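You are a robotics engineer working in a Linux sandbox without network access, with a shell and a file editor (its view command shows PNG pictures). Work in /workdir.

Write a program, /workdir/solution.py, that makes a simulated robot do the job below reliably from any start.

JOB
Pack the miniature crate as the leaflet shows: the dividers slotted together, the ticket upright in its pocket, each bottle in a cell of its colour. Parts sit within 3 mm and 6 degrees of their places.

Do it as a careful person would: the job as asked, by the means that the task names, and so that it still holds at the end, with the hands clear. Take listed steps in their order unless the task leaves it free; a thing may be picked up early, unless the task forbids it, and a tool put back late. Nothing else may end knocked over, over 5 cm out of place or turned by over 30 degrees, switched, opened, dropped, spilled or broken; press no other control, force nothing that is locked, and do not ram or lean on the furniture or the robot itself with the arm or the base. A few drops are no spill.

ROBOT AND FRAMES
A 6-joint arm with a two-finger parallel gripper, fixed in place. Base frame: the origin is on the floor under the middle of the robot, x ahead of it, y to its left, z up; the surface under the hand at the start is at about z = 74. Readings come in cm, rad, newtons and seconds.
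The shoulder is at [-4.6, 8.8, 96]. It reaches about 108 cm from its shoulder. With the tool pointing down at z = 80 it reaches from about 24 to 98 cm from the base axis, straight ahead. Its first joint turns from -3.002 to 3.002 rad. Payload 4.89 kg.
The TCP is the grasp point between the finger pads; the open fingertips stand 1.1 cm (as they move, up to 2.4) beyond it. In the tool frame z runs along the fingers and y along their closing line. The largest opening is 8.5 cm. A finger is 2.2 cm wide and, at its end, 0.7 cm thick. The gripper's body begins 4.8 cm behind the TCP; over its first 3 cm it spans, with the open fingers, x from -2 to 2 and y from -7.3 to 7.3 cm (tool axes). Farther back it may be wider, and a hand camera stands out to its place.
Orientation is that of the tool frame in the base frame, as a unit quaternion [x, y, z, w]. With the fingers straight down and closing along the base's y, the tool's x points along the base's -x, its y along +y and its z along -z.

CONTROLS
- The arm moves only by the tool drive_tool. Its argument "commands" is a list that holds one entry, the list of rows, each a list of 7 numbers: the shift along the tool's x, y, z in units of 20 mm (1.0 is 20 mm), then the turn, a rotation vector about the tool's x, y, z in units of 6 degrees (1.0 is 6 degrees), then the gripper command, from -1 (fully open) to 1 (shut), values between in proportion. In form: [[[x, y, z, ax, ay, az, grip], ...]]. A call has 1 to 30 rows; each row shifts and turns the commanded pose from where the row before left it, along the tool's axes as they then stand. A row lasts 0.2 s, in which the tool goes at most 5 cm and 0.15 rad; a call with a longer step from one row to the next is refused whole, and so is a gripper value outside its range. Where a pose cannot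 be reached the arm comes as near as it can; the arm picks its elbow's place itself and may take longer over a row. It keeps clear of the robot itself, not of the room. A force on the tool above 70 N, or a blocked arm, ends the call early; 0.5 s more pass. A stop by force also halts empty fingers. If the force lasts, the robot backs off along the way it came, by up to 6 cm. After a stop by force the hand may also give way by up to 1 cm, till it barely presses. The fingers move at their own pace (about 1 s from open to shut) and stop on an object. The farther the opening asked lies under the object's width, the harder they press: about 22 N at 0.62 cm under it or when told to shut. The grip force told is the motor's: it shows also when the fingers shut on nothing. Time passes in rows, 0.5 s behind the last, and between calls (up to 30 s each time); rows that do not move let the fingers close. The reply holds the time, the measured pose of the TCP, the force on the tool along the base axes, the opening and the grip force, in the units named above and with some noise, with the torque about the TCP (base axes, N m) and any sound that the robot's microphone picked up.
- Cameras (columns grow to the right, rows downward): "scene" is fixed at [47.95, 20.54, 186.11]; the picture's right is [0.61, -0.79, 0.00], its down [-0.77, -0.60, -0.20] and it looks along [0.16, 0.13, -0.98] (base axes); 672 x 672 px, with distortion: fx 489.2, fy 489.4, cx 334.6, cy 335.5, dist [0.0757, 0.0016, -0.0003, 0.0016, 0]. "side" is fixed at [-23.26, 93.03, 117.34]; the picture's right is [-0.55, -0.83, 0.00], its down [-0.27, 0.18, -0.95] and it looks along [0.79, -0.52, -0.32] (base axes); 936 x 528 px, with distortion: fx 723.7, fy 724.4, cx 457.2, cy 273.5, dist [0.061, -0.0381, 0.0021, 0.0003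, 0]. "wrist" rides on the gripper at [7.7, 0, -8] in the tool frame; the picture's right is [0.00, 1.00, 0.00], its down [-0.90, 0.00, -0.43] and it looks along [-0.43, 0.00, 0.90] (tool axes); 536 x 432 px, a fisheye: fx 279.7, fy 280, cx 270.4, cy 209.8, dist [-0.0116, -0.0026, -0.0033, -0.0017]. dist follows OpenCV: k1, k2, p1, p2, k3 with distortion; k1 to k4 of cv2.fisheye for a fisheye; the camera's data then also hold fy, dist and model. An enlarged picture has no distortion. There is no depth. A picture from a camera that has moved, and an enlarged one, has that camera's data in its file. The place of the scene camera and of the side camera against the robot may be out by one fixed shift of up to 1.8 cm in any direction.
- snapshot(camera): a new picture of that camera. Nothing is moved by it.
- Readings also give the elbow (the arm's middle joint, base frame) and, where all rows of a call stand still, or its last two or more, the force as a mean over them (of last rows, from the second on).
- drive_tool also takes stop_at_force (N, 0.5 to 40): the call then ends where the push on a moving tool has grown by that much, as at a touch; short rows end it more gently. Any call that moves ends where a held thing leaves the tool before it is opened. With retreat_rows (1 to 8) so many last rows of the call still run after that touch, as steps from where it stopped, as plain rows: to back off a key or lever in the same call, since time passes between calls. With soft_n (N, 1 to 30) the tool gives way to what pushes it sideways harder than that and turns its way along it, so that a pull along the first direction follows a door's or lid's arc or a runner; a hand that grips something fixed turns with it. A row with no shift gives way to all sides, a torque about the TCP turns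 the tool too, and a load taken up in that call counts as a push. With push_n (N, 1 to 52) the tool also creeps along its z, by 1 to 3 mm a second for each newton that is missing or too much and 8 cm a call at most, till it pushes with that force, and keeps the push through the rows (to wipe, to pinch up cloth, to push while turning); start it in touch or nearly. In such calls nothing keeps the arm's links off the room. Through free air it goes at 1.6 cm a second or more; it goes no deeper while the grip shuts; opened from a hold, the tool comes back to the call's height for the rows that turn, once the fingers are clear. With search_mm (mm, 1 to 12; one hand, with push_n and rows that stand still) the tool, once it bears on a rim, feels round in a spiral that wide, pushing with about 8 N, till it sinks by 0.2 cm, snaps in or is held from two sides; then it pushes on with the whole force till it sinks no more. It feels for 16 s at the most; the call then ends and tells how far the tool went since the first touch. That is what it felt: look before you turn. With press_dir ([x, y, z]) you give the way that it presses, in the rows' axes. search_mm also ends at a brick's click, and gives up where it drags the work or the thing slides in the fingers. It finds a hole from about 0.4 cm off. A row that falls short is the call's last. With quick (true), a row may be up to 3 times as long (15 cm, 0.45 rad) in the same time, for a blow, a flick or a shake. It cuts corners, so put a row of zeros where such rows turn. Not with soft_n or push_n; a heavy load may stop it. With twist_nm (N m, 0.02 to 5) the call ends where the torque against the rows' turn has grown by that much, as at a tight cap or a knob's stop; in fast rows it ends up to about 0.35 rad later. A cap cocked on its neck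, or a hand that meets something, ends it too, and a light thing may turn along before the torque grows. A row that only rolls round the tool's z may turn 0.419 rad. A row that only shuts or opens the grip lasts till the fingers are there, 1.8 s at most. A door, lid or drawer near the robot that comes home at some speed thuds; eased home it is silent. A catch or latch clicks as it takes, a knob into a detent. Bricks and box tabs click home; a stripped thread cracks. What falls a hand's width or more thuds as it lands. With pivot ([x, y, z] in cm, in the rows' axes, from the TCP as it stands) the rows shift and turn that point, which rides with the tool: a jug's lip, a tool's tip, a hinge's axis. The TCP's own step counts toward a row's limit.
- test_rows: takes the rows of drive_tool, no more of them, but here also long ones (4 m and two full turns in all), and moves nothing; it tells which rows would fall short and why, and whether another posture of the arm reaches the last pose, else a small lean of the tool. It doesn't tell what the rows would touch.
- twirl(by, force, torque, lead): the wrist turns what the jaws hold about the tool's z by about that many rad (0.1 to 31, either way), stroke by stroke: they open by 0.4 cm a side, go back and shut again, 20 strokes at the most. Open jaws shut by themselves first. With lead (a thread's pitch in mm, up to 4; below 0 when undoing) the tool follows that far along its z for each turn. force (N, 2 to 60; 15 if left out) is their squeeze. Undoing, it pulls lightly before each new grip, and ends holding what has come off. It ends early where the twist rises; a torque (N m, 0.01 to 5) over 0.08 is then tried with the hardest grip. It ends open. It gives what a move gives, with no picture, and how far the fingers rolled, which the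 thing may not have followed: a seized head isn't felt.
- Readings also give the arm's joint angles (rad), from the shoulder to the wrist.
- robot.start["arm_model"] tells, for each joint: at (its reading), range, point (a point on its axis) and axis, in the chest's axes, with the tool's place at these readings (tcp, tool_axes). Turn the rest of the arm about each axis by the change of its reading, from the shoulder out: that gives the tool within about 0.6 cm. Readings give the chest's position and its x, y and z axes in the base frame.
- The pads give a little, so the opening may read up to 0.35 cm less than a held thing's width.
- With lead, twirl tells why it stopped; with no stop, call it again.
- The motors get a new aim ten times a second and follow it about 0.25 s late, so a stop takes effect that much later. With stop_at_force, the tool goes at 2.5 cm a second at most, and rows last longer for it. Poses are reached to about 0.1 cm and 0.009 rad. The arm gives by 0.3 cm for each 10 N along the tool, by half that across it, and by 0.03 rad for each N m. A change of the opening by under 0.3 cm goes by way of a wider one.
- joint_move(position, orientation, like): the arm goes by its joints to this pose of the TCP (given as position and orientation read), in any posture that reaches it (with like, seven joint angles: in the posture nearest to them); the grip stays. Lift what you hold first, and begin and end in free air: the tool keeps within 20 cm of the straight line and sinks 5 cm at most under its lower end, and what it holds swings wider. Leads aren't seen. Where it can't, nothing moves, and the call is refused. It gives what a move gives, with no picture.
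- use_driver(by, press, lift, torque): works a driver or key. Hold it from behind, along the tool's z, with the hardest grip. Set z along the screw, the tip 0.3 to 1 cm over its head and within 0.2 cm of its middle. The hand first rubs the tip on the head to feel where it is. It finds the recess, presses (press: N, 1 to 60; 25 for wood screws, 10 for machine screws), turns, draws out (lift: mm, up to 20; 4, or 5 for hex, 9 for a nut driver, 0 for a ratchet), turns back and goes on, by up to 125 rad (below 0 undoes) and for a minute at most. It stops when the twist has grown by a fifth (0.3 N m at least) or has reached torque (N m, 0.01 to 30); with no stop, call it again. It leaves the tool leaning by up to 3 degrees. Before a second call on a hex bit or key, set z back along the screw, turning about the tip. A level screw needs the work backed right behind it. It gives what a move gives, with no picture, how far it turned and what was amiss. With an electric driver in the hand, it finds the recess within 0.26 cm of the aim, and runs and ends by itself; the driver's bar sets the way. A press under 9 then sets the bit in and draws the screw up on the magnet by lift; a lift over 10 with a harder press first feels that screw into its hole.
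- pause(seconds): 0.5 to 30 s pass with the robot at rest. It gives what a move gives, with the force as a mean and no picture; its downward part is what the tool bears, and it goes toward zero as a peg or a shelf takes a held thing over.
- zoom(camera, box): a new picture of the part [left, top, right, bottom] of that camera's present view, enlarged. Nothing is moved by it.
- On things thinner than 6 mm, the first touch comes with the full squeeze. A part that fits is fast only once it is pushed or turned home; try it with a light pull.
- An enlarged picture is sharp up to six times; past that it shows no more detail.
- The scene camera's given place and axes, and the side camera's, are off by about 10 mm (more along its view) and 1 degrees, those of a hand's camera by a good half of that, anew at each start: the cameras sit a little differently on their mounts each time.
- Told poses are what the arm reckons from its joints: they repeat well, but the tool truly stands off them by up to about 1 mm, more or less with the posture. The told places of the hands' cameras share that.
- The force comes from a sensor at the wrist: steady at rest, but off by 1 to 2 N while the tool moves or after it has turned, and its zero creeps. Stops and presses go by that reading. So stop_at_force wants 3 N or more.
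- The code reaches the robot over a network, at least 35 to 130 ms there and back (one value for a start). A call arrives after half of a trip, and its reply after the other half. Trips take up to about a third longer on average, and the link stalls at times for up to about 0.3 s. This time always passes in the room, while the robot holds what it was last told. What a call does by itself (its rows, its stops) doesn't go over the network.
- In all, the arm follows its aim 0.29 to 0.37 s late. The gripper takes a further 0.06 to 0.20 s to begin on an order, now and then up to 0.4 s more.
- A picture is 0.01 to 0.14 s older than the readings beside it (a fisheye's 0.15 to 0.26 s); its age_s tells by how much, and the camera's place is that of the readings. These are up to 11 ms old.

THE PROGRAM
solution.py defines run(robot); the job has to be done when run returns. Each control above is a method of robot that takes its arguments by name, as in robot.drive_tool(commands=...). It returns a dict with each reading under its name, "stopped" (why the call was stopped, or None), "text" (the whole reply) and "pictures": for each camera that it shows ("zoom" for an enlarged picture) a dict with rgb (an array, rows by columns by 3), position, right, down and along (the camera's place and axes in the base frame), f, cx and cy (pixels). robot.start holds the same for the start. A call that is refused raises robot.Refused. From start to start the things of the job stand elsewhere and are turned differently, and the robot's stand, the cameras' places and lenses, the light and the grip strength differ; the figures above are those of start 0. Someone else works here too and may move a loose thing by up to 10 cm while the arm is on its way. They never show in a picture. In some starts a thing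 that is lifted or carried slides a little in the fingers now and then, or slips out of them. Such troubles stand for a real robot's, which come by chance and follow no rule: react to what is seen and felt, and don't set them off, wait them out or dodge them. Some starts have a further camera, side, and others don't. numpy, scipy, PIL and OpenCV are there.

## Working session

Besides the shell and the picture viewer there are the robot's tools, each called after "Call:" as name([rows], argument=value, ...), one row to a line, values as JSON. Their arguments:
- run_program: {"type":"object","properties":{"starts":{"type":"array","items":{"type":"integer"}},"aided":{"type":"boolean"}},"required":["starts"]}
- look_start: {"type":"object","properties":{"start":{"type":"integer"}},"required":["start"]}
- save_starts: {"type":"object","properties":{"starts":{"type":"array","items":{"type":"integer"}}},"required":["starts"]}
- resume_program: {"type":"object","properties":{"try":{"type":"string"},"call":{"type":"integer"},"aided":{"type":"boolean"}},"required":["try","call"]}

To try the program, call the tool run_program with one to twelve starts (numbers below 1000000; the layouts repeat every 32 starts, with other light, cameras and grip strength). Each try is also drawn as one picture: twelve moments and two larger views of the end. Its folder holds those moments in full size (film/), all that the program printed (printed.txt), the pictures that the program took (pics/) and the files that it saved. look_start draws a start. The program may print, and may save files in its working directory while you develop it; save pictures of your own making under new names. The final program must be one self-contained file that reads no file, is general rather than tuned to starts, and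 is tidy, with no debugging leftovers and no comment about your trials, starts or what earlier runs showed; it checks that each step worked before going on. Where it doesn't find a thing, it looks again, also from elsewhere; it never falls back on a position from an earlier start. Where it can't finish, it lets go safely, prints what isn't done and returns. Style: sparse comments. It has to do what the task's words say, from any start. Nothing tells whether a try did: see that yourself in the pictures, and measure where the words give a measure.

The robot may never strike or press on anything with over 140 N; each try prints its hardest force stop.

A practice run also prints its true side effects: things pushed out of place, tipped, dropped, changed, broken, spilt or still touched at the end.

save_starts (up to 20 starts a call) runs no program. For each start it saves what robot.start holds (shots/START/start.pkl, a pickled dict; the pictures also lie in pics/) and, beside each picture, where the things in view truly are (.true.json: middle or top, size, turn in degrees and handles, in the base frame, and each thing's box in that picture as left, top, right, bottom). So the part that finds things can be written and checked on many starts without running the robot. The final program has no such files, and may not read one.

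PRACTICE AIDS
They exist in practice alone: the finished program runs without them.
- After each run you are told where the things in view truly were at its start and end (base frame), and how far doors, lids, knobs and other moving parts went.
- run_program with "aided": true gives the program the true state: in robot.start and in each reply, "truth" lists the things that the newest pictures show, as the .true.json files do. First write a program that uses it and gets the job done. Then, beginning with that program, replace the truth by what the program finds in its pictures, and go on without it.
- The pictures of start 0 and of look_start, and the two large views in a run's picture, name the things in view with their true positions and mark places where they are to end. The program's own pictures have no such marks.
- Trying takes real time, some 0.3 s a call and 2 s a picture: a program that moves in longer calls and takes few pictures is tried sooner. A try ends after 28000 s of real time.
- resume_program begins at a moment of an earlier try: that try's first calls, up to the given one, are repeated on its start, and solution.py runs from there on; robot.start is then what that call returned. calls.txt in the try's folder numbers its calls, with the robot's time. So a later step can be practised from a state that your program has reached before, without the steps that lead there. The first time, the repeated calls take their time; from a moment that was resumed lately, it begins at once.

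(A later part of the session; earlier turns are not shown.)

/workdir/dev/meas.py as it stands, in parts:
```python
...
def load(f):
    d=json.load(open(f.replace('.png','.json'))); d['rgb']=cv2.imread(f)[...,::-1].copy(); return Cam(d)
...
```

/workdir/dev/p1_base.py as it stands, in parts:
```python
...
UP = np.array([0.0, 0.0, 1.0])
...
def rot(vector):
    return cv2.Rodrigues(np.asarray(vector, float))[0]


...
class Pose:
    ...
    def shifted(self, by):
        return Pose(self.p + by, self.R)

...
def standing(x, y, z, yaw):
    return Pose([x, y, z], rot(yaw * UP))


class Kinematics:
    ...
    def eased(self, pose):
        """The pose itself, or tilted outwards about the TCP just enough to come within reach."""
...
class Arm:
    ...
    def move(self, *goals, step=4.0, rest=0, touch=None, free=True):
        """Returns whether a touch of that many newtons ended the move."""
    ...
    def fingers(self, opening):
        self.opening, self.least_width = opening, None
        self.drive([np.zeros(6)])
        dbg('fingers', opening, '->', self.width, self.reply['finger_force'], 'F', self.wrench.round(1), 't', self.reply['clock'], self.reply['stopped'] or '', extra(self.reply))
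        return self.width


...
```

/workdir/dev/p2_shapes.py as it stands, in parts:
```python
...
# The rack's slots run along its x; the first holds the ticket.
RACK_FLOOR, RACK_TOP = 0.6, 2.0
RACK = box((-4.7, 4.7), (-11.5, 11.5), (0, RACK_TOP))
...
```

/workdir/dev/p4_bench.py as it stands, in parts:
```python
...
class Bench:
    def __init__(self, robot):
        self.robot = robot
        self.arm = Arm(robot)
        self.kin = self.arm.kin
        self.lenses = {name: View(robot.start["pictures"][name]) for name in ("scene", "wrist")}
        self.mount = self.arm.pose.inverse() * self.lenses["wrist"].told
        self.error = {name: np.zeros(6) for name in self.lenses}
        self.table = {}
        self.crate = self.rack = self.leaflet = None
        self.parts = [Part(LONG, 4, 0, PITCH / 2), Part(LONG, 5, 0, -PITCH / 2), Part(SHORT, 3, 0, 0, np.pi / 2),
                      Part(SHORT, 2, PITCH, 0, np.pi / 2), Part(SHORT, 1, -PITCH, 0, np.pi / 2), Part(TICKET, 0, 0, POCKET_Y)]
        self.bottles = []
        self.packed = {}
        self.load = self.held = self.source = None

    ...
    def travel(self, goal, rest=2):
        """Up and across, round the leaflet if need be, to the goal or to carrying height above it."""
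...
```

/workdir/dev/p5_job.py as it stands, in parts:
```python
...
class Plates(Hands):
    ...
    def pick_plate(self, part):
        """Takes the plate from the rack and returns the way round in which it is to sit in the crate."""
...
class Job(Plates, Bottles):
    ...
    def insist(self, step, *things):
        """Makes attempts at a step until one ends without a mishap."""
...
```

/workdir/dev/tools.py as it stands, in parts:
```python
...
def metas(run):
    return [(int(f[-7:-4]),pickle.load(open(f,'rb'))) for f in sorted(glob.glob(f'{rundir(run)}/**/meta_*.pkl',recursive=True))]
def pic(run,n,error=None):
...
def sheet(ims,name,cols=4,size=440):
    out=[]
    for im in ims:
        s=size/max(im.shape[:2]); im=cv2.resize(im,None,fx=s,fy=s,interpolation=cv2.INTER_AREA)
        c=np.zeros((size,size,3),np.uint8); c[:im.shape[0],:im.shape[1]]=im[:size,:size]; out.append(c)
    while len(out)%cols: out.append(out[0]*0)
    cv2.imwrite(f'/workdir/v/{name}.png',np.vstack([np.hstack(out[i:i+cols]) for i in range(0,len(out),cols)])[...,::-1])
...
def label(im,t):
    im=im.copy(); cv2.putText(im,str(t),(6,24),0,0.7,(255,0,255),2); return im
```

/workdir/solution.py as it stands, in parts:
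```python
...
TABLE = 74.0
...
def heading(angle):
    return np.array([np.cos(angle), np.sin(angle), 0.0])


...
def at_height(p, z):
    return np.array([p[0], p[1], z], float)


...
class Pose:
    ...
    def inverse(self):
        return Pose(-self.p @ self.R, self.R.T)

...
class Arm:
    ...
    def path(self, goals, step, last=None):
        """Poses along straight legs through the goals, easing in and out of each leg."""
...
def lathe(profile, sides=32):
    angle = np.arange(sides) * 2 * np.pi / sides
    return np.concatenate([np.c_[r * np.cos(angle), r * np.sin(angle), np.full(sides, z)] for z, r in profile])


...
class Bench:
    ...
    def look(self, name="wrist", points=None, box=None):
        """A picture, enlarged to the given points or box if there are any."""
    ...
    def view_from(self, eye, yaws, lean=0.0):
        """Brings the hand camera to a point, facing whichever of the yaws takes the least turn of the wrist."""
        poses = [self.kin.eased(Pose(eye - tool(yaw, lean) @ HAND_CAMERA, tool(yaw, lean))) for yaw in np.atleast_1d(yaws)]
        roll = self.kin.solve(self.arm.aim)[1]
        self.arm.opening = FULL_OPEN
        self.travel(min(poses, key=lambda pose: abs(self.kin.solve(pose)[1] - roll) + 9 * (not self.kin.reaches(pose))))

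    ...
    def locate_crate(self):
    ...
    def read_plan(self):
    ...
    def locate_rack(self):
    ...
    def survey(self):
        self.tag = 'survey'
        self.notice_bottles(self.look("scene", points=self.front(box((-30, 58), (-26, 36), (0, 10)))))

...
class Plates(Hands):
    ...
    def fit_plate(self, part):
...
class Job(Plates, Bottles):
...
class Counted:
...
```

```bash
cd /workdir/dev && cat build.py mk.py tools.py ev.py; ls /workdir /workdir/tries 2>/dev/null | head -60; python3 -c "
import json
t=json.load(open('/workdir/shots/5/pics/000_scene.true.json'))
t=t['things'] if isinstance(t,dict) else t
for x in t:
    if 'bottle' not in x['name']: print(x)
"
```

```text
import sys,re
src=''.join(open(f'/workdir/dev/{f}.py').read() for f in ('p1_base','p2_shapes','p3_vision','p4_bench','p5_job'))
if 'final' in sys.argv:
    src=re.sub(r'(?ms)^ *#D\n.*?^ *#E\n','',src)
    src=re.sub(r'(?m)^ *(dbg\(|self\.tag = |self\.log_truth\().*\n','',src)
    src=re.sub(r'\n{4,}','\n\n\n',src)
    src=re.sub(r'\n\n\n(    +\S)',r'\n\n\1',src)
open('/workdir/solution.py','w').write(src)
compile(src,'solution.py','exec')
print(len(src.splitlines()),'lines')
import sys
src=''.join(open(f'/workdir/dev/{f}.py').read() for f in ('p1_base','p2_shapes','p3_vision'))+open(sys.argv[1]).read()
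open('/workdir/solution.py','w').write(src); compile(src,'s','exec')
import pickle,glob,json,os,time,sys
for f in ('p1_base','p2_shapes','p3_vision'): exec(open(f'/workdir/dev/{f}.py').read())
_idx={}
def dbg(*a): print(*a)
def rundir(n):
    if isinstance(n,tuple): return f'/workdir/runs/{n[0]:03d}_start{n[1]}'
    return glob.glob(f'/workdir/runs/{int(n):03d}_*')[0]
def meta(run,n):
    d=rundir(run); f=glob.glob(f'{d}/**/meta_{n:03d}.pkl',recursive=True)[0]
    return pickle.load(open(f,'rb'))
def metas(run):
    return [(int(f[-7:-4]),pickle.load(open(f,'rb'))) for f in sorted(glob.glob(f'{rundir(run)}/**/meta_*.pkl',recursive=True))]
def pic(run,n,error=None):
    d=rundir(run); m=meta(run,n)
    if d not in _idx:
        c=f'/workdir/v/idx_{os.path.basename(d)}.pkl'
        if not os.path.exists(c):
            pickle.dump({int(cv2.imread(f).astype(np.int64).sum()):f for f in glob.glob(d+'/pics/*.png')},open(c,'wb'))
        _idx[d]=pickle.load(open(c,'rb'))
    p=dict(m['pic']); p['rgb']=cv2.imread(_idx[d][m['sum']])[...,::-1].copy()
    v=Picture(p,m['table'],m['error'] if error is None else error); v.meta=m; v.tool=Pose(*m['tool']); v.crate=Pose(*m['crate']) if m['crate'] else None
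    v.hand=[v.tool(p) for p in hand_pieces(m['width'])[:8]] if m['name']=='wrist' else []
    return v
def maskim(v):
    im=np.zeros_like(v.rgb)+60
    for k,c in dict(table=(120,120,100),dark=(0,0,0),wood=(150,80,30),white=(255,255,255),red=(255,0,0),blue=(0,60,255),gold=(255,170,0),ticket=(150,255,0)).items(): im[v.mask(k)>0]=c
    return im
def sheet(ims,name,cols=4,size=440):
    out=[]
    for im in ims:
        s=size/max(im.shape[:2]); im=cv2.resize(im,None,fx=s,fy=s,interpolation=cv2.INTER_AREA)
        c=np.zeros((size,size,3),np.uint8); c[:im.shape[0],:im.shape[1]]=im[:size,:size]; out.append(c)
    while len(out)%cols: out.append(out[0]*0)
    cv2.imwrite(f'/workdir/v/{name}.png',np.vstack([np.hstack(out[i:i+cols]) for i in range(0,len(out),cols)])[...,::-1])
def draw(v,pts,im=None,col=(0,255,255),r=1):
    im=v.rgb.copy() if im is None else im
    for u in v.project(pts): cv2.circle(im,(int(round(u[0]*8)),int(round(u[1]*8))),r*8,col,-1,cv2.LINE_AA,3)
    return im
def label(im,t):
    im=im.copy(); cv2.putText(im,str(t),(6,24),0,0.7,(255,0,255),2); return im
import sys,glob,re
for d in sorted(glob.glob(f'/workdir/runs/{int(sys.argv[1]):03d}_*')):
    if len(sys.argv)>2 and not any(d.endswith('start'+a) for a in sys.argv[2:]): continue
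    print('==',d); L=open(d+'/log.txt').read().split('\n'); last=None; catches=0; t=0
    for i,l in enumerate(L):
        m=re.search(r' t ([\d.]+)',l)
        if m: t=m[1]
        if l.startswith('   feel'):
            f=re.findall(r'\[([^\]]*)\]',l)
            if float(f[1].split()[2])>=2.4: catches+=1
        m=re.search(r'HELD (.*?) \[([^\]]*)\] tilt (\d+)',l)
        if m and (l.startswith('move') or l.startswith('fingers')):
            p=[float(x) for x in m[2].split()]
            if l.startswith('fingers'): last=(p,t)
            elif last and max(abs(a-b) for a,b in zip(p,last[0]))>0.3: print(i,' slide',m[1],last[0],'->',p,'tilt',m[3],'t',last[1],t); last=(p,t)
        if l.startswith('gap'):
            g=float(l.split()[1])
            if catches or abs(g)>0.3: print(i,' gap %.2f catches %d'%(g,catches))
            catches=0
        if re.match('MISHAP|NOT SEATED|CAP NOT|NOTE',l): print(i,l[:150],'t',t)
        m=re.search(r'F \[([^\]]*)\]',l)
        if m and max(abs(float(x)) for x in m[1].split()[:3])>12: print(i,' force',l[:120])
        m=re.search(r'moved \[([^\]]*)\]',l)
        if m and max(abs(float(x)) for x in m[1].split())>1.5: print(i,l[:120])
    print('  end t',t)
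/workdir:
dev
pics
runs
shots
solution.py
start0
v
{'name': 'long divider', 'centre': [29.4, 72.3, 77.6], 'size': [16.8, 0.3, 6.0], 'yaw': -46.0, 'tilt': 0, 'foot_top_z': [74.6, 80.6], 'box': [184, 198, 259, 270]}
{'name': 'long divider', 'centre': [32.3, 75.1, 77.6], 'size': [16.8, 0.3, 6.0], 'yaw': -46.0, 'tilt': 0, 'foot_top_z': [74.6, 80.6], 'box': [200, 184, 274, 255]}
{'name': 'short divider', 'centre': [20.7, 64.0, 77.6], 'size': [12.7, 0.3, 6.0], 'yaw': -46.0, 'tilt': 0, 'foot_top_z': [74.6, 80.6], 'box': [143, 252, 203, 310]}
{'name': 'short divider', 'centre': [23.6, 66.8, 77.6], 'size': [12.7, 0.3, 6.0], 'yaw': -46.0, 'tilt': 0, 'foot_top_z': [74.6, 80.6], 'box': [160, 236, 219, 294]}
{'name': 'short divider', 'centre': [26.5, 69.6, 77.6], 'size': [12.7, 0.3, 6.0], 'yaw': -46.0, 'tilt': 0, 'foot_top_z': [74.6, 80.6], 'box': [177, 221, 235, 278]}
{'name': 'batch ticket', 'centre': [17.9, 61.3, 77.9], 'size': [5.6, 0.2, 6.6], 'yaw': -46.0, 'tilt': 2, 'foot_top_z': [74.6, 81.2], 'box': [141, 277, 172, 312]}
{'name': 'round red miniature', 'centre': [61.2, 40.6, 78.9], 'size': [3.5, 3.5, 9.8], 'yaw': -146.0, 'tilt': 0, 'foot_top_z': [74.0, 83.8], 'box': [414, 370, 439, 405]}
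{'name': 'round blue miniature', 'centre': [87.7, 51.9, 78.9], 'size': [3.5, 3.5, 9.8], 'yaw': -109.0, 'tilt': 0, 'foot_top_z': [74.0, 83.8], 'box': [557, 289, 590, 327]}
{'name': 'round white miniature', 'centre': [46.8, 39.2, 78.9], 'size': [3.5, 3.5, 9.8], 'yaw': 14.0, 'tilt': 0, 'foot_top_z': [74.0, 83.8], 'box': [328, 386, 350, 421]}
{'name': 'round red miniature', 'centre': [69.2, 59.8, 78.9], 'size': [3.5, 3.5, 9.8], 'yaw': 127.0, 'tilt': 0, 'foot_top_z': [74.0, 83.8], 'box': [444, 257, 469, 297]}
{'name': 'round blue miniature', 'centre': [38.3, 32.2, 78.9], 'size': [3.5, 3.5, 9.8], 'yaw': -25.0, 'tilt': 0, 'foot_top_z': [74.0, 83.8], 'box': [278, 436, 302, 468]}
{'name': 'round white miniature', 'centre': [68.5, 44.3, 78.9], 'size': [3.5, 3.5, 9.8], 'yaw': 5.0, 'tilt': 0, 'foot_top_z': [74.0, 83.8], 'box': [454, 343, 480, 380]}
{'name': 'round red miniature', 'centre': [61.8, 67.4, 78.9], 'size': [3.5, 3.5, 9.8], 'yaw': 178.0, 'tilt': 0, 'foot_top_z': [74.0, 83.8], 'box': [397, 221, 420, 262]}
{'name': 'round blue miniature', 'centre': [78.6, 36.9, 78.9], 'size': [3.5, 3.5, 9.8], 'yaw': -23.0, 'tilt': 0, 'foot_top_z': [74.0, 83.8], 'box': [521, 382, 553, 417]}
{'name': 'round white miniature', 'centre': [44.8, 73.1, 78.9], 'size': [3.5, 3.5, 9.8], 'yaw': -16.0, 'tilt': 0, 'foot_top_z': [74.0, 83.8], 'box': [298, 201, 319, 242]}
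{'name': 'round red miniature', 'centre': [60.4, 17.5, 78.9], 'size': [3.5, 3.5, 9.8], 'yaw': -13.0, 'tilt': 0, 'foot_top_z': [74.0, 83.8], 'box': [430, 518, 457, 548]}
```

```bash
cd /workdir/dev && cat > mkx.py <<'EOF'
import sys,os
files=[f for f in ('p1_base','p2_shapes','p3_vision','p4_bench','p5_job','p6_job') if os.path.exists(f'/workdir/dev/{f}.py')]
src=''.join(open(f'/workdir/dev/{f}.py').read() for f in files)+''.join('\n\n'+open(a).read() for a in sys.argv[1:])
open('/workdir/solution.py','w').write(src); compile(src,'s','exec')
EOF
cat > x_falls.py <<'EOF'
def plates_truth(job):
    things = job.truth.get('things') if isinstance(job.truth, dict) else job.truth
    return [t for t in things if 'miniature' not in t['name'] or 'crate' in t['name']]

def run(robot):
    robot = Counted(robot)
    job = Job(robot)
    try:
        job.locate_crate(); plan = job.read_plan(); job.locate_rack(); job.survey()
        for part in job.parts:
            for _ in range(3):
                try:
                    job.fit_plate(part)
                    break
                except Slipped:
                    where = job.arm.pose.p.copy()
                    print('SLIP', part.name, 'call', robot.calls, 'tcp in rack', job.rack.inverse()(where).round(1))
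                    job.load = job.held = None
                    job.tag = 'fallen'
                    for k in range(4):
                        yaw = job.rack.yaw + k * np.pi / 2
                        job.view_from(at_height(part.pose.p, TABLE + 26) - heading(yaw) * 10, yaw)
                        job.look(points=at_height(part.pose.p, TABLE) + lathe([(0, 14), (7, 14)]))
                    odd = [t for t in plates_truth(job) if t['name'].endswith(part.name) and t['tilt'] > 5]
                    for t in odd: print('  lies', job.rack.inverse()(t['centre']).round(1), 'slot y', part.slot.p[1], 'tilt', t['tilt'], 'yaw', round(t['yaw'] - np.degrees(job.rack.yaw)), t['foot_top_z'])
                    if odd:
                        part.pose = None
                        return
                except (Mishap, Trouble) as m:
                    print('OTHER', part.name, m)
                    return
        print('plates done', job.arm.reply['clock'])
    except Exception:
        import traceback
        print(traceback.format_exc()[-400:])
EOF
python3 mkx.py x_falls.py
```

```text
(no output)
```

Call:
run_program(starts=[0,1,2,4,7,8,9,10], aided=true)

```text
start 0: the program ran to its end; ended at 337 s after 211 calls; force stops 0; side effects: none; picture: runs/013_start0/film.png
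truly, at the start (base frame, cm): long divider middle [41.2, 72.3, 77.6], turned -21.0 degrees; long divider middle [42.6, 76.1, 77.6], turned -21.0 degrees; short divider middle [37.0, 61.1, 77.6], turned -21.0 degrees; short divider middle [38.4, 64.8, 77.6], turned -21.0 degrees; short divider middle [39.8, 68.6, 77.6], turned -21.0 degrees; batch ticket middle [35.7, 57.4, 77.9], turned -21.0 degrees; round red miniature middle [89.4, 32.8, 78.9], turned 159.0 degrees; round blue miniature middle [73.4, 51.8, 78.9], turned -11.0 degrees; round white miniature middle [78.9, 29.4, 78.9], turned -180.0 degrees; round red miniature middle [78.5, 43.3, 78.9], turned 129.0 degrees; round blue miniature middle [55.0, 28.8, 78.9], turned 65.0 degrees; round white miniature middle [84.3, 45.5, 78.9], turned 46.0 degrees; round red miniature middle [60.2, 15.7, 78.9], turned -170.0 degrees; round blue miniature middle [80.5, 17.8, 78.9], turned -119.0 degrees; round white miniature middle [68.2, 31.3, 78.9], turned 4.0 degrees; round red miniature middle [100.3, 43.3, 78.9], turned 10.0 degrees
truly, at the end (base frame, cm): long divider middle [56.3, 53.5, 77.4], turned -45.0 degrees; long divider middle [53.4, 50.6, 77.4], turned -45.0 degrees; short divider middle [52.0, 55.0, 77.4], turned 45.0 degrees; short divider middle [57.7, 49.1, 77.4], turned 44.0 degrees; short divider middle [54.8, 52.1, 77.4], turned 45.0 degrees; batch ticket middle [49.9, 47.2, 78.7], turned -46.0 degrees; round red miniature middle [89.4, 32.8, 78.9], turned 159.0 degrees; round blue miniature middle [73.4, 51.8, 78.9], turned -11.0 degrees; round white miniature middle [78.9, 29.4, 78.9], turned -180.0 degrees; round red miniature middle [78.5, 43.3, 78.9], turned 129.0 degrees; round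 blue miniature middle [55.0, 28.8, 78.9], turned 65.0 degrees; round white miniature middle [84.3, 45.5, 78.9], turned 46.0 degrees; round red miniature middle [60.2, 15.7, 78.9], turned -170.0 degrees; round blue miniature middle [80.5, 17.8, 78.9], turned -119.0 degrees; round white miniature middle [68.2, 31.3, 78.9], turned 4.0 degrees; round red miniature middle [100.3, 43.3, 78.9], turned 10.0 degrees
plates done 336.5

start 1: the program ran to its end; ended at 339 s after 202 calls; force stops 0; side effects: none; picture: runs/013_start1/film.png
truly, at the start (base frame, cm): long divider middle [35.0, 82.0, 77.6], turned -29.0 degrees; long divider middle [36.9, 85.5, 77.6], turned -29.0 degrees; short divider middle [29.2, 71.5, 77.6], turned -29.0 degrees; short divider middle [31.2, 75.0, 77.6], turned -29.0 degrees; short divider middle [33.1, 78.5, 77.6], turned -29.0 degrees; batch ticket middle [27.3, 68.1, 77.9], turned -29.0 degrees; round red miniature middle [61.2, 24.6, 78.9], turned 166.0 degrees; round blue miniature middle [50.9, 39.4, 78.9], turned -111.0 degrees; round white miniature middle [66.1, 31.7, 78.9], turned 102.0 degrees; round red miniature middle [56.0, 66.4, 78.9], turned -135.0 degrees; round blue miniature middle [44.0, 32.7, 78.9], turned 155.0 degrees; round white miniature middle [78.5, 54.6, 78.9], turned 159.0 degrees; round red miniature middle [59.0, 60.2, 78.9], turned -30.0 degrees; round blue miniature middle [84.2, 29.5, 78.9], turned 155.0 degrees; round white miniature middle [73.9, 17.9, 78.9], turned 148.0 degrees; round red miniature middle [76.5, 45.5, 78.9], turned -158.0 degrees
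truly, at the end (base frame, cm): long divider middle [45.6, 56.9, 77.4], turned -44.0 degrees; long divider middle [42.8, 54.0, 77.4], turned -44.0 degrees; short divider middle [41.3, 58.3, 77.4], turned 46.0 degrees; short divider middle [47.2, 52.6, 77.4], turned -135.0 degrees; short divider middle [44.3, 55.5, 77.4], turned -135.0 degrees; batch ticket middle [39.4, 50.5, 78.7], turned -44.0 degrees; round red miniature middle [61.2, 24.6, 78.9], turned 166.0 degrees; round blue miniature middle [50.9, 39.4, 78.9], turned -111.0 degrees; round white miniature middle [66.1, 31.7, 78.9], turned 102.0 degrees; round red miniature middle [56.0, 66.4, 78.9], turned -135.0 degrees; round blue miniature middle [44.0, 32.7, 78.9], turned 155.0 degrees; round white miniature middle [78.5, 54.6, 78.9], turned 159.0 degrees; round red miniature middle [59.0, 60.2, 78.9], turned -30.0 degrees; round blue miniature middle [84.2, 29.5, 78.9], turned 155.0 degrees; round white miniature middle [73.9, 17.9, 78.9], turned 148.0 degrees; round red miniature middle [76.5, 45.5, 78.9], turned -158.0 degrees
plates done 338.6

start 2: the program ran to its end; ended at 347 s after 200 calls; force stops 0; side effects: none; picture: runs/013_start2/film.png
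truly, at the start (base frame, cm): long divider middle [33.7, 87.7, 77.6], turned -62.0 degrees; long divider middle [37.3, 89.6, 77.6], turned -62.0 degrees; short divider middle [23.1, 82.1, 77.6], turned -62.0 degrees; short divider middle [26.7, 84.0, 77.6], turned -62.0 degrees; short divider middle [30.2, 85.9, 77.6], turned -62.0 degrees; batch ticket middle [19.7, 80.3, 77.9], turned -62.0 degrees; round red miniature middle [51.3, 28.7, 78.9], turned 7.0 degrees; round blue miniature middle [63.4, 66.9, 78.9], turned 99.0 degrees; round white miniature middle [48.8, 75.2, 78.9], turned 33.0 degrees; round red miniature middle [52.5, 43.5, 78.9], turned 115.0 degrees; round blue miniature middle [39.8, 48.8, 78.9], turned -105.0 degrees; round white miniature middle [77.4, 48.2, 78.9], turned 4.0 degrees; round red miniature middle [64.1, 28.9, 78.9], turned -10.0 degrees; round blue miniature middle [54.4, 58.7, 78.9], turned -86.0 degrees; round white miniature middle [70.4, 52.6, 78.9], turned 62.0 degrees; round red miniature middle [64.7, 57.4, 78.9], turned 124.0 degrees
truly, at the end (base frame, cm): long divider middle [42.2, 67.6, 77.4], turned -45.0 degrees; long divider middle [39.3, 64.7, 77.4], turned -45.0 degrees; short divider middle [37.9, 69.0, 77.4], turned -135.0 degrees; short divider middle [43.6, 63.2, 77.4], turned -135.0 degrees; short divider middle [40.7, 66.1, 77.4], turned -135.0 degrees; batch ticket middle [35.8, 61.3, 78.7], turned -46.0 degrees; round red miniature middle [51.3, 28.7, 78.9], turned 7.0 degrees; round blue miniature middle [63.4, 66.9, 78.9], turned 99.0 degrees; round white miniature middle [48.8, 75.2, 78.9], turned 33.0 degrees; round red miniature middle [52.5, 43.5, 78.9], turned 115.0 degrees; round blue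 miniature middle [39.8, 48.8, 78.9], turned -105.0 degrees; round white miniature middle [77.4, 48.2, 78.9], turned 4.0 degrees; round red miniature middle [64.1, 28.9, 78.9], turned -10.0 degrees; round blue miniature middle [54.4, 58.7, 78.9], turned -86.0 degrees; round white miniature middle [70.4, 52.6, 78.9], turned 62.0 degrees; round red miniature middle [64.7, 57.4, 78.9], turned 124.0 degrees
plates done 346.7

start 4: the program ran to its end; ended at 336 s after 208 calls; force stops 0; side effects: none; picture: runs/013_start4/film.png
truly, at the start (base frame, cm): long divider middle [24.4, 92.8, 77.6], turned -44.0 degrees; long divider middle [27.2, 95.7, 77.6], turned -44.0 degrees; short divider middle [16.1, 84.2, 77.6], turned -44.0 degrees; short divider middle [18.9, 87.1, 77.6], turned -44.0 degrees; short divider middle [21.6, 90.0, 77.6], turned -44.0 degrees; batch ticket middle [13.4, 81.3, 77.9], turned -44.0 degrees; round red miniature middle [32.9, 56.7, 78.9], turned 124.0 degrees; round blue miniature middle [52.5, 30.4, 78.9], turned -62.0 degrees; round white miniature middle [59.4, 65.2, 78.9], turned 94.0 degrees; round red miniature middle [28.5, 79.8, 78.9], turned -42.0 degrees; round blue miniature middle [37.3, 51.3, 78.9], turned -81.0 degrees; round white miniature middle [68.7, 63.9, 78.9], turned 35.0 degrees; round red miniature middle [69.5, 33.7, 78.9], turned -17.0 degrees; round blue miniature middle [59.2, 39.9, 78.9], turned -75.0 degrees; round white miniature middle [76.5, 51.2, 78.9], turned -91.0 degrees; round red miniature middle [50.7, 52.7, 78.9], turned -175.0 degrees
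truly, at the end (base frame, cm): long divider middle [42.1, 67.5, 77.4], turned -45.0 degrees; long divider middle [39.2, 64.6, 77.4], turned -45.0 degrees; short divider middle [37.7, 68.9, 77.4], turned -135.0 degrees; short divider middle [43.5, 63.1, 77.4], turned -135.0 degrees; short divider middle [40.6, 66.1, 77.4], turned 45.0 degrees; batch ticket middle [35.8, 61.1, 78.7], turned -44.0 degrees; round red miniature middle [32.9, 56.7, 78.9], turned 124.0 degrees; round blue miniature middle [52.5, 30.4, 78.9], turned -62.0 degrees; round white miniature middle [59.4, 65.2, 78.9], turned 94.0 degrees; round red miniature middle [28.5, 79.8, 78.9], turned -42.0 degrees; round blue miniature middle [37.3, 51.3, 78.9], turned -81.0 degrees; round white miniature middle [68.7, 63.9, 78.9], turned 35.0 degrees; round red miniature middle [69.5, 33.7, 78.9], turned -17.0 degrees; round blue miniature middle [59.2, 39.9, 78.9], turned -75.0 degrees; round white miniature middle [76.5, 51.2, 78.9], turned -91.0 degrees; round red miniature middle [50.7, 52.7, 78.9], turned -175.0 degrees
plates done 336.3

start 7: the program ran to its end; ended at 329 s after 209 calls; force stops 0; side effects: none; picture: runs/013_start7/film.png
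truly, at the start (base frame, cm): long divider middle [30.2, 66.6, 77.6], turned -48.0 degrees; long divider middle [33.2, 69.3, 77.6], turned -48.0 degrees; short divider middle [21.2, 58.6, 77.6], turned -48.0 degrees; short divider middle [24.2, 61.3, 77.6], turned -48.0 degrees; short divider middle [27.2, 64.0, 77.6], turned -48.0 degrees; batch ticket middle [18.3, 56.1, 77.9], turned -48.0 degrees; round red miniature middle [61.3, 37.1, 78.9], turned -168.0 degrees; round blue miniature middle [73.9, 40.4, 78.9], turned 42.0 degrees; round white miniature middle [53.6, 23.9, 78.9], turned -155.0 degrees; round red miniature middle [50.7, 57.1, 78.9], turned 47.0 degrees; round blue miniature middle [51.4, 17.2, 78.9], turned -175.0 degrees; round white miniature middle [55.0, 33.0, 78.9], turned -125.0 degrees; round red miniature middle [88.9, 42.0, 78.9], turned -22.0 degrees; round blue miniature middle [74.8, 22.8, 78.9], turned -46.0 degrees; round white miniature middle [59.2, 51.1, 78.9], turned 40.0 degrees; round red miniature middle [36.9, 34.5, 78.9], turned -41.0 degrees
truly, at the end (base frame, cm): long divider middle [45.7, 49.9, 77.4], turned -45.0 degrees; long divider middle [42.9, 47.0, 77.4], turned -45.0 degrees; short divider middle [41.4, 51.3, 77.4], turned -135.0 degrees; short divider middle [47.2, 45.5, 77.4], turned -135.0 degrees; short divider middle [44.3, 48.5, 77.4], turned -135.0 degrees; batch ticket middle [39.5, 43.6, 78.7], turned -45.0 degrees; round red miniature middle [61.3, 37.1, 78.9], turned -168.0 degrees; round blue miniature middle [73.9, 40.4, 78.9], turned 42.0 degrees; round white miniature middle [53.6, 23.9, 78.9], turned -155.0 degrees; round red miniature middle [50.7, 57.1, 78.9], turned 47.0 degrees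; round blue miniature middle [51.4, 17.2, 78.9], turned -175.0 degrees; round white miniature middle [55.0, 33.0, 78.9], turned -125.0 degrees; round red miniature middle [88.9, 42.0, 78.9], turned -22.0 degrees; round blue miniature middle [74.8, 22.8, 78.9], turned -46.0 degrees; round white miniature middle [59.2, 51.1, 78.9], turned 40.0 degrees; round red miniature middle [36.9, 34.5, 78.9], turned -41.0 degrees
plates done 329.4

start 8: the program ran to its end; ended at 368 s after 234 calls; force stops 0; side effects: none; picture: runs/013_start8/film.png
truly, at the start (base frame, cm): long divider middle [28.5, 83.2, 77.6], turned -21.0 degrees; long divider middle [30.0, 86.9, 77.6], turned -21.0 degrees; short divider middle [24.2, 72.0, 77.6], turned -21.0 degrees; short divider middle [25.6, 75.7, 77.6], turned -21.0 degrees; short divider middle [27.1, 79.5, 77.6], turned -21.0 degrees; batch ticket middle [22.8, 68.4, 77.9], turned -21.0 degrees; round red miniature middle [68.2, 24.6, 78.9], turned 72.0 degrees; round blue miniature middle [73.5, 38.4, 78.9], turned 109.0 degrees; round white miniature middle [55.2, 40.3, 78.9], turned 0.0 degrees; round red miniature middle [43.2, 69.7, 78.9], turned -134.0 degrees; round blue miniature middle [42.7, 32.8, 78.9], turned -23.0 degrees; round white miniature middle [74.8, 50.8, 78.9], turned -9.0 degrees; round red miniature middle [61.3, 36.5, 78.9], turned -148.0 degrees; round blue miniature middle [46.4, 62.8, 78.9], turned 140.0 degrees; round white miniature middle [52.0, 48.4, 78.9], turned -18.0 degrees; round red miniature middle [67.2, 41.4, 78.9], turned -22.0 degrees
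truly, at the end (base frame, cm): long divider middle [38.6, 57.0, 77.4], turned -45.0 degrees; long divider middle [35.7, 54.1, 77.4], turned -45.0 degrees; short divider middle [34.3, 58.5, 77.4], turned 45.0 degrees; short divider middle [40.1, 52.6, 77.4], turned 45.0 degrees; short divider middle [37.2, 55.5, 77.4], turned 45.0 degrees; batch ticket middle [32.2, 50.6, 78.7], turned -45.0 degrees; round red miniature middle [68.2, 24.6, 78.9], turned 72.0 degrees; round blue miniature middle [73.5, 38.4, 78.9], turned 109.0 degrees; round white miniature middle [55.2, 40.3, 78.9], turned 0.0 degrees; round red miniature middle [43.2, 69.7, 78.9], turned -134.0 degrees; round blue miniature middle [42.7, 32.8, 78.9], turned -23.0 degrees; round white miniature middle [74.8, 50.8, 78.9], turned -9.0 degrees; round red miniature middle [61.3, 36.5, 78.9], turned -148.0 degrees; round blue miniature middle [46.4, 62.8, 78.9], turned 140.0 degrees; round white miniature middle [52.0, 48.4, 78.9], turned -18.0 degrees; round red miniature middle [67.2, 41.4, 78.9], turned -22.0 degrees
SLIP short divider call 99 tcp in rack [ 4.5 -1.1 18.2]
plates done 368.4

start 9: the program ran to its end; ended at 332 s after 211 calls; force stops 0; side effects: none; picture: runs/013_start9/film.png
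truly, at the start (base frame, cm): long divider middle [27.0, 69.6, 77.6], turned -25.0 degrees; long divider middle [28.7, 73.3, 77.6], turned -25.0 degrees; short divider middle [21.9, 58.8, 77.6], turned -25.0 degrees; short divider middle [23.6, 62.4, 77.6], turned -25.0 degrees; short divider middle [25.3, 66.0, 77.6], turned -25.0 degrees; batch ticket middle [20.3, 55.3, 77.9], turned -25.0 degrees; round red miniature middle [84.6, 26.5, 78.9], turned 122.0 degrees; round blue miniature middle [63.5, 62.6, 78.9], turned 91.0 degrees; round white miniature middle [58.7, 57.6, 78.9], turned 100.0 degrees; round red miniature middle [36.5, 46.4, 78.9], turned 61.0 degrees; round blue miniature middle [68.8, 38.7, 78.9], turned 144.0 degrees; round white miniature middle [61.7, 18.1, 78.9], turned 109.0 degrees; round red miniature middle [45.0, 30.2, 78.9], turned 79.0 degrees; round blue miniature middle [73.0, 33.4, 78.9], turned 164.0 degrees; round white miniature middle [55.1, 63.9, 78.9], turned 113.0 degrees; round red miniature middle [75.0, 45.5, 78.9], turned 147.0 degrees
truly, at the end (base frame, cm): long divider middle [49.3, 53.4, 77.4], turned -45.0 degrees; long divider middle [46.3, 50.5, 77.4], turned -46.0 degrees; short divider middle [44.9, 54.9, 77.4], turned -136.0 degrees; short divider middle [50.7, 49.1, 77.4], turned -135.0 degrees; short divider middle [47.7, 52.0, 77.4], turned -135.0 degrees; batch ticket middle [42.9, 47.2, 78.7], turned -46.0 degrees; round red miniature middle [84.6, 26.5, 78.9], turned 122.0 degrees; round blue miniature middle [63.5, 62.6, 78.9], turned 91.0 degrees; round white miniature middle [58.7, 57.6, 78.9], turned 100.0 degrees; round red miniature middle [36.5, 46.4, 78.9], turned 61.0 degrees; round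 blue miniature middle [68.8, 38.7, 78.9], turned 144.0 degrees; round white miniature middle [61.7, 18.1, 78.9], turned 109.0 degrees; round red miniature middle [45.0, 30.2, 78.9], turned 79.0 degrees; round blue miniature middle [73.0, 33.4, 78.9], turned 164.0 degrees; round white miniature middle [55.1, 63.9, 78.9], turned 113.0 degrees; round red miniature middle [75.0, 45.5, 78.9], turned 147.0 degrees
plates done 332.1

start 10: the program ran to its end; ended at 351 s after 214 calls; force stops 0; side effects: none; picture: runs/013_start10/film.png
truly, at the start (base frame, cm): long divider middle [38.9, 79.6, 77.6], turned -40.0 degrees; long divider middle [41.5, 82.6, 77.6], turned -40.0 degrees; short divider middle [31.1, 70.4, 77.6], turned -40.0 degrees; short divider middle [33.7, 73.5, 77.6], turned -40.0 degrees; short divider middle [36.3, 76.5, 77.6], turned -40.0 degrees; batch ticket middle [28.6, 67.5, 77.9], turned -40.0 degrees; round red miniature middle [87.9, 30.2, 78.9], turned 49.0 degrees; round blue miniature middle [84.4, 39.8, 78.9], turned 54.0 degrees; round white miniature middle [68.5, 44.4, 78.9], turned 26.0 degrees; round red miniature middle [42.6, 47.5, 78.9], turned 73.0 degrees; round blue miniature middle [71.7, 49.4, 78.9], turned 142.0 degrees; round white miniature middle [78.7, 42.6, 78.9], turned 7.0 degrees; round red miniature middle [69.9, 35.3, 78.9], turned 115.0 degrees; round blue miniature middle [80.4, 21.6, 78.9], turned -12.0 degrees; round white miniature middle [71.0, 59.5, 78.9], turned -176.0 degrees; round red miniature middle [62.2, 66.0, 78.9], turned 88.0 degrees
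truly, at the end (base frame, cm): long divider middle [52.7, 57.0, 77.4], turned -45.0 degrees; long divider middle [49.9, 54.1, 77.4], turned -45.0 degrees; short divider middle [48.4, 58.4, 77.4], turned -135.0 degrees; short divider middle [54.2, 52.7, 77.4], turned -135.0 degrees; short divider middle [51.3, 55.5, 77.4], turned -135.0 degrees; batch ticket middle [46.5, 50.6, 78.7], turned -44.0 degrees; round red miniature middle [87.9, 30.2, 78.9], turned 49.0 degrees; round blue miniature middle [84.4, 39.8, 78.9], turned 54.0 degrees; round white miniature middle [68.5, 44.4, 78.9], turned 26.0 degrees; round red miniature middle [42.6, 47.5, 78.9], turned 73.0 degrees; round blue miniature middle [71.7, 49.4, 78.9], turned 142.0 degrees; round white miniature middle [78.7, 42.6, 78.9], turned 7.0 degrees; round red miniature middle [69.9, 35.3, 78.9], turned 115.0 degrees; round blue miniature middle [80.4, 21.6, 78.9], turned -12.0 degrees; round white miniature middle [71.0, 59.5, 78.9], turned -176.0 degrees; round red miniature middle [62.2, 66.0, 78.9], turned 88.0 degrees
plates done 350.5
```

```bash
cd /workdir/dev && cat > t8.py <<'EOF'
from tools import *
run=(13,8)
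ims=[]
for n,m in metas(run):
    if m['tag']=='fallen': ims.append(label(pic(run,n).rgb,n))
sheet(ims,'a',2,640)
EOF
python3 t8.py; python3 ev.py 13; grep -h "^plan [lst]" /workdir/runs/013*/log.txt | awk '{print $2,$(NF-5),$(NF-4)}' | sort | uniq -c | head -30
```

```text
== /workdir/runs/013_start0
  end t 336.5
== /workdir/runs/013_start1
  end t 338.6
== /workdir/runs/013_start10
  end t 350.5
== /workdir/runs/013_start2
  end t 346.7
== /workdir/runs/013_start4
333  slide short divider [0.03, -0.0, 2.42] -> [0.06, 0.03, 2.72] tilt 0 t 246.7 287.4
334  gap 0.35 catches 0
  end t 336.3
== /workdir/runs/013_start7
227  slide short divider [0.3, 0.01, 2.37] -> [0.19, -0.02, 3.53] tilt 1 t 185.7 192.5
270  gap 1.16 catches 0
272  gap 1.10 catches 0
  end t 329.4
== /workdir/runs/013_start8
103  gap 0.03 catches 1
176  slide short divider [0.01, 0.01, 2.41] -> [-3.93, 2.93, 14.57] tilt 0 t 137.5 142.1
202  slide short divider [0.22, -0.04, 2.38] -> [0.16, -0.06, 2.99] tilt 1 t 174.0 180.2
245  gap 0.67 catches 0
  end t 368.4
== /workdir/runs/013_start9
  end t 332.1
     24 long lean 0.0
      2 long lean 10.0
      4 long lean 20.0
      2 long lean 40.0
     48 short lean 0.0
      2 short lean 10.0
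     16 ticket lean 0.0
```

View /workdir/v/a.png

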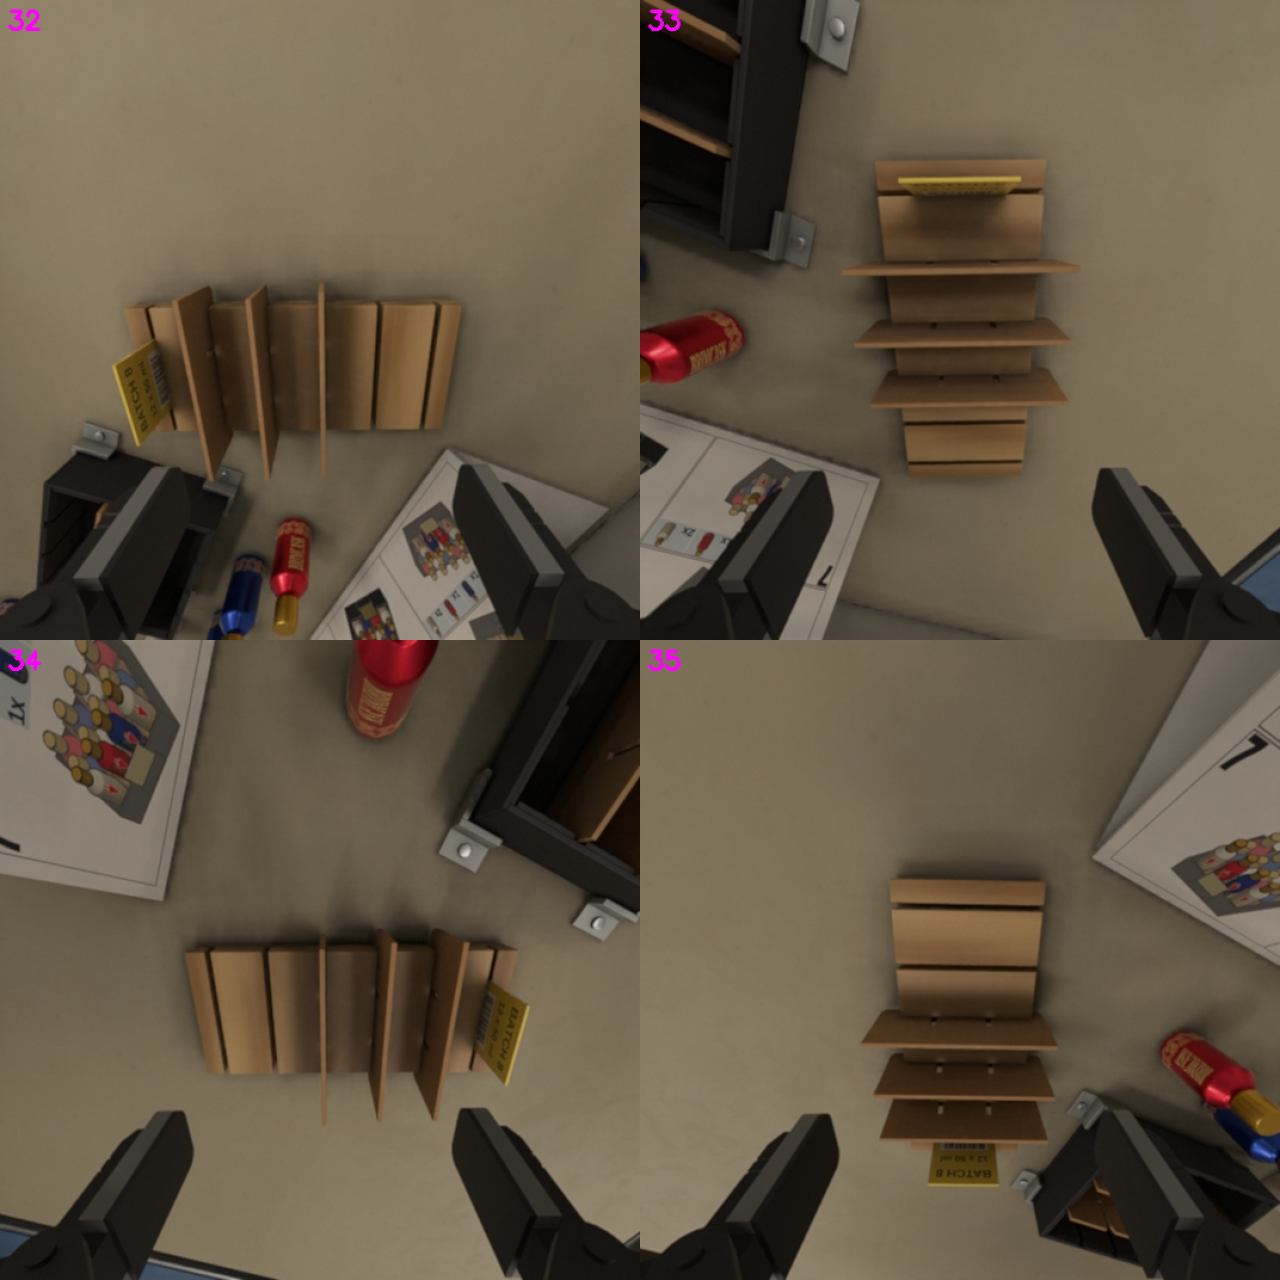

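```bash
cd /workdir/dev && python3 - <<'EOF'
import pickle,re
keys={}
for s in range(16):
    st=pickle.load(open(f'/workdir/shots/{s}/start.pkl','rb'))
    keys[s]=st['position']
    print(s,st['position'],st['chest position'])
EOF
sed -i 's/Part(LONG, 4, 0, PITCH \/ 2), Part(LONG, 5, 0, -PITCH \/ 2)/Part(LONG, 5, 0, PITCH \/ 2), Part(LONG, 4, 0, -PITCH \/ 2)/' p4_bench.py; sed -i 's/RACK_FLOOR, RACK_TOP = 0.6, 2.0/RACK_FLOOR, RACK_TOP = 0.6, 2.2/' p2_shapes.py; grep -n "Part(LONG" p4_bench.py
```

```text
0 [30.48, 50.64, 106.21] [-0.01, -0.01, 96.0]
1 [20.53, 49.43, 107.94] [-0.0, 0.01, 95.99]
2 [54.79, 11.68, 102.02] [-0.0, 0.02, 95.99]
3 [8.44, 48.1, 105.53] [-0.02, -0.0, 96.01]
4 [5.67, 49.42, 102.11] [-0.0, -0.01, 96.01]
5 [0.83, 45.22, 101.77] [-0.01, 0.01, 96.0]
6 [53.98, 15.22, 105.59] [0.01, -0.01, 96.01]
7 [44.63, 27.65, 100.51] [-0.0, -0.0, 95.99]
8 [54.28, 27.56, 99.64] [-0.0, -0.0, 96.01]
9 [62.6, 6.53, 100.75] [-0.01, -0.01, 95.99]
10 [53.46, 4.62, 107.92] [-0.01, -0.01, 96.01]
11 [31.3, 40.09, 109.55] [-0.0, -0.0, 95.99]
12 [-0.32, 50.82, 103.99] [0.01, 0.01, 96.02]
13 [54.51, 12.94, 106.11] [-0.01, 0.02, 96.0]
14 [40.26, 27.91, 108.34] [0.02, 0.02, 95.99]
15 [33.56, 39.16, 99.47] [0.0, 0.0, 96.01]
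15:        self.parts = [Part(LONG, 5, 0, PITCH / 2), Part(LONG, 4, 0, -PITCH / 2), Part(SHORT, 3, 0, 0, np.pi / 2),
```

```bash
cd /workdir/dev && cat > x_common.py <<'EOF'
HOMES = [[30.48, 50.64, 106.21], [20.53, 49.43, 107.94], [54.79, 11.68, 102.02], [8.44, 48.1, 105.53], [5.67, 49.42, 102.11], [0.83, 45.22, 101.77], [53.98, 15.22, 105.59], [44.63, 27.65, 100.51], [54.28, 27.56, 99.64], [62.6, 6.53, 100.75], [53.46, 4.62, 107.92], [31.3, 40.09, 109.55], [-0.32, 50.82, 103.99], [54.51, 12.94, 106.11], [40.26, 27.91, 108.34], [33.56, 39.16, 99.47]]

def layout_of(robot):
    return int(np.linalg.norm(np.array(HOMES) - robot.start['position'], axis=1).argmin())

def things_of(job):
    return (job.truth.get('things') if isinstance(job.truth, dict) else job.truth) or []

def drop(job, part, towards, height, shift=(0, 0), turn=0.0):
    """towards: +1 falls to the rack's +y"""
    job.pick_plate(part)
    h = part.plate.height
    foot = job.rack * Pose([shift[0], part.slot.p[1] + shift[1] + 0.35 * towards, RACK_TOP + height], rot([0, 0, turn]) @ rot([-0.1 * towards, 0, 0]))
    goal = foot * Pose([0, 0, h])
    if goal.R[:, 0] @ part.pose.R[:, 0] < 0:
        goal = goal * standing(0, 0, 0, np.pi)
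    if max(map(abs, shift)) > 0.5 or turn:
        job.travel(goal * job.held.inverse())
    job.arm.move(job.kin.eased(goal * job.held.inverse()), step=1.0, rest=1)
    job.load = job.held = None
    job.arm.fingers(0.7)
    job.arm.move(job.kin.eased(job.arm.aim.shifted(7 * UP)), step=2.0)
EOF
cat > x_drop.py <<'EOF'
CASES = {0: (0, -1, 0.5), 1: (0, 1, 2.5), 2: (2, -1, 1.5), 4: (3, 1, 3.0), 7: (1, 1, 0.5, (0, 6), 0.5), 9: (5, -1, 2.0)}

def run(robot):
    case = CASES[layout_of(robot)]
    robot = Counted(robot)
    job = Job(robot)
    try:
        job.locate_crate(); plan = job.read_plan(); job.locate_rack(); job.survey()
        for part in job.parts[:case[0]]:
            job.insist(job.fit_plate, part)
        part = job.parts[case[0]]
        drop(job, part, *case[1:])
        job.tag = 'fallen'
        for k in range(4):
            yaw = job.rack.yaw + k * np.pi / 2
            job.view_from(at_height(part.pose.p, TABLE + 26) - heading(yaw) * 10, yaw)
            job.look(points=at_height(part.pose.p, TABLE) + lathe([(0, 14), (7, 14)]))
        for t in things_of(job):
            if t['name'].endswith(part.name) and t['tilt'] > 5:
                print('  lies', job.rack.inverse()(t['centre']).round(1), 'slot y', part.slot.p[1], 'tilt', t['tilt'], 'yaw', round(t['yaw'] - np.degrees(job.rack.yaw)), t['foot_top_z'])
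    except Exception:
        import traceback
        print(traceback.format_exc()[-400:])
EOF
python3 mkx.py x_common.py x_drop.py
```

```text
(no output)
```

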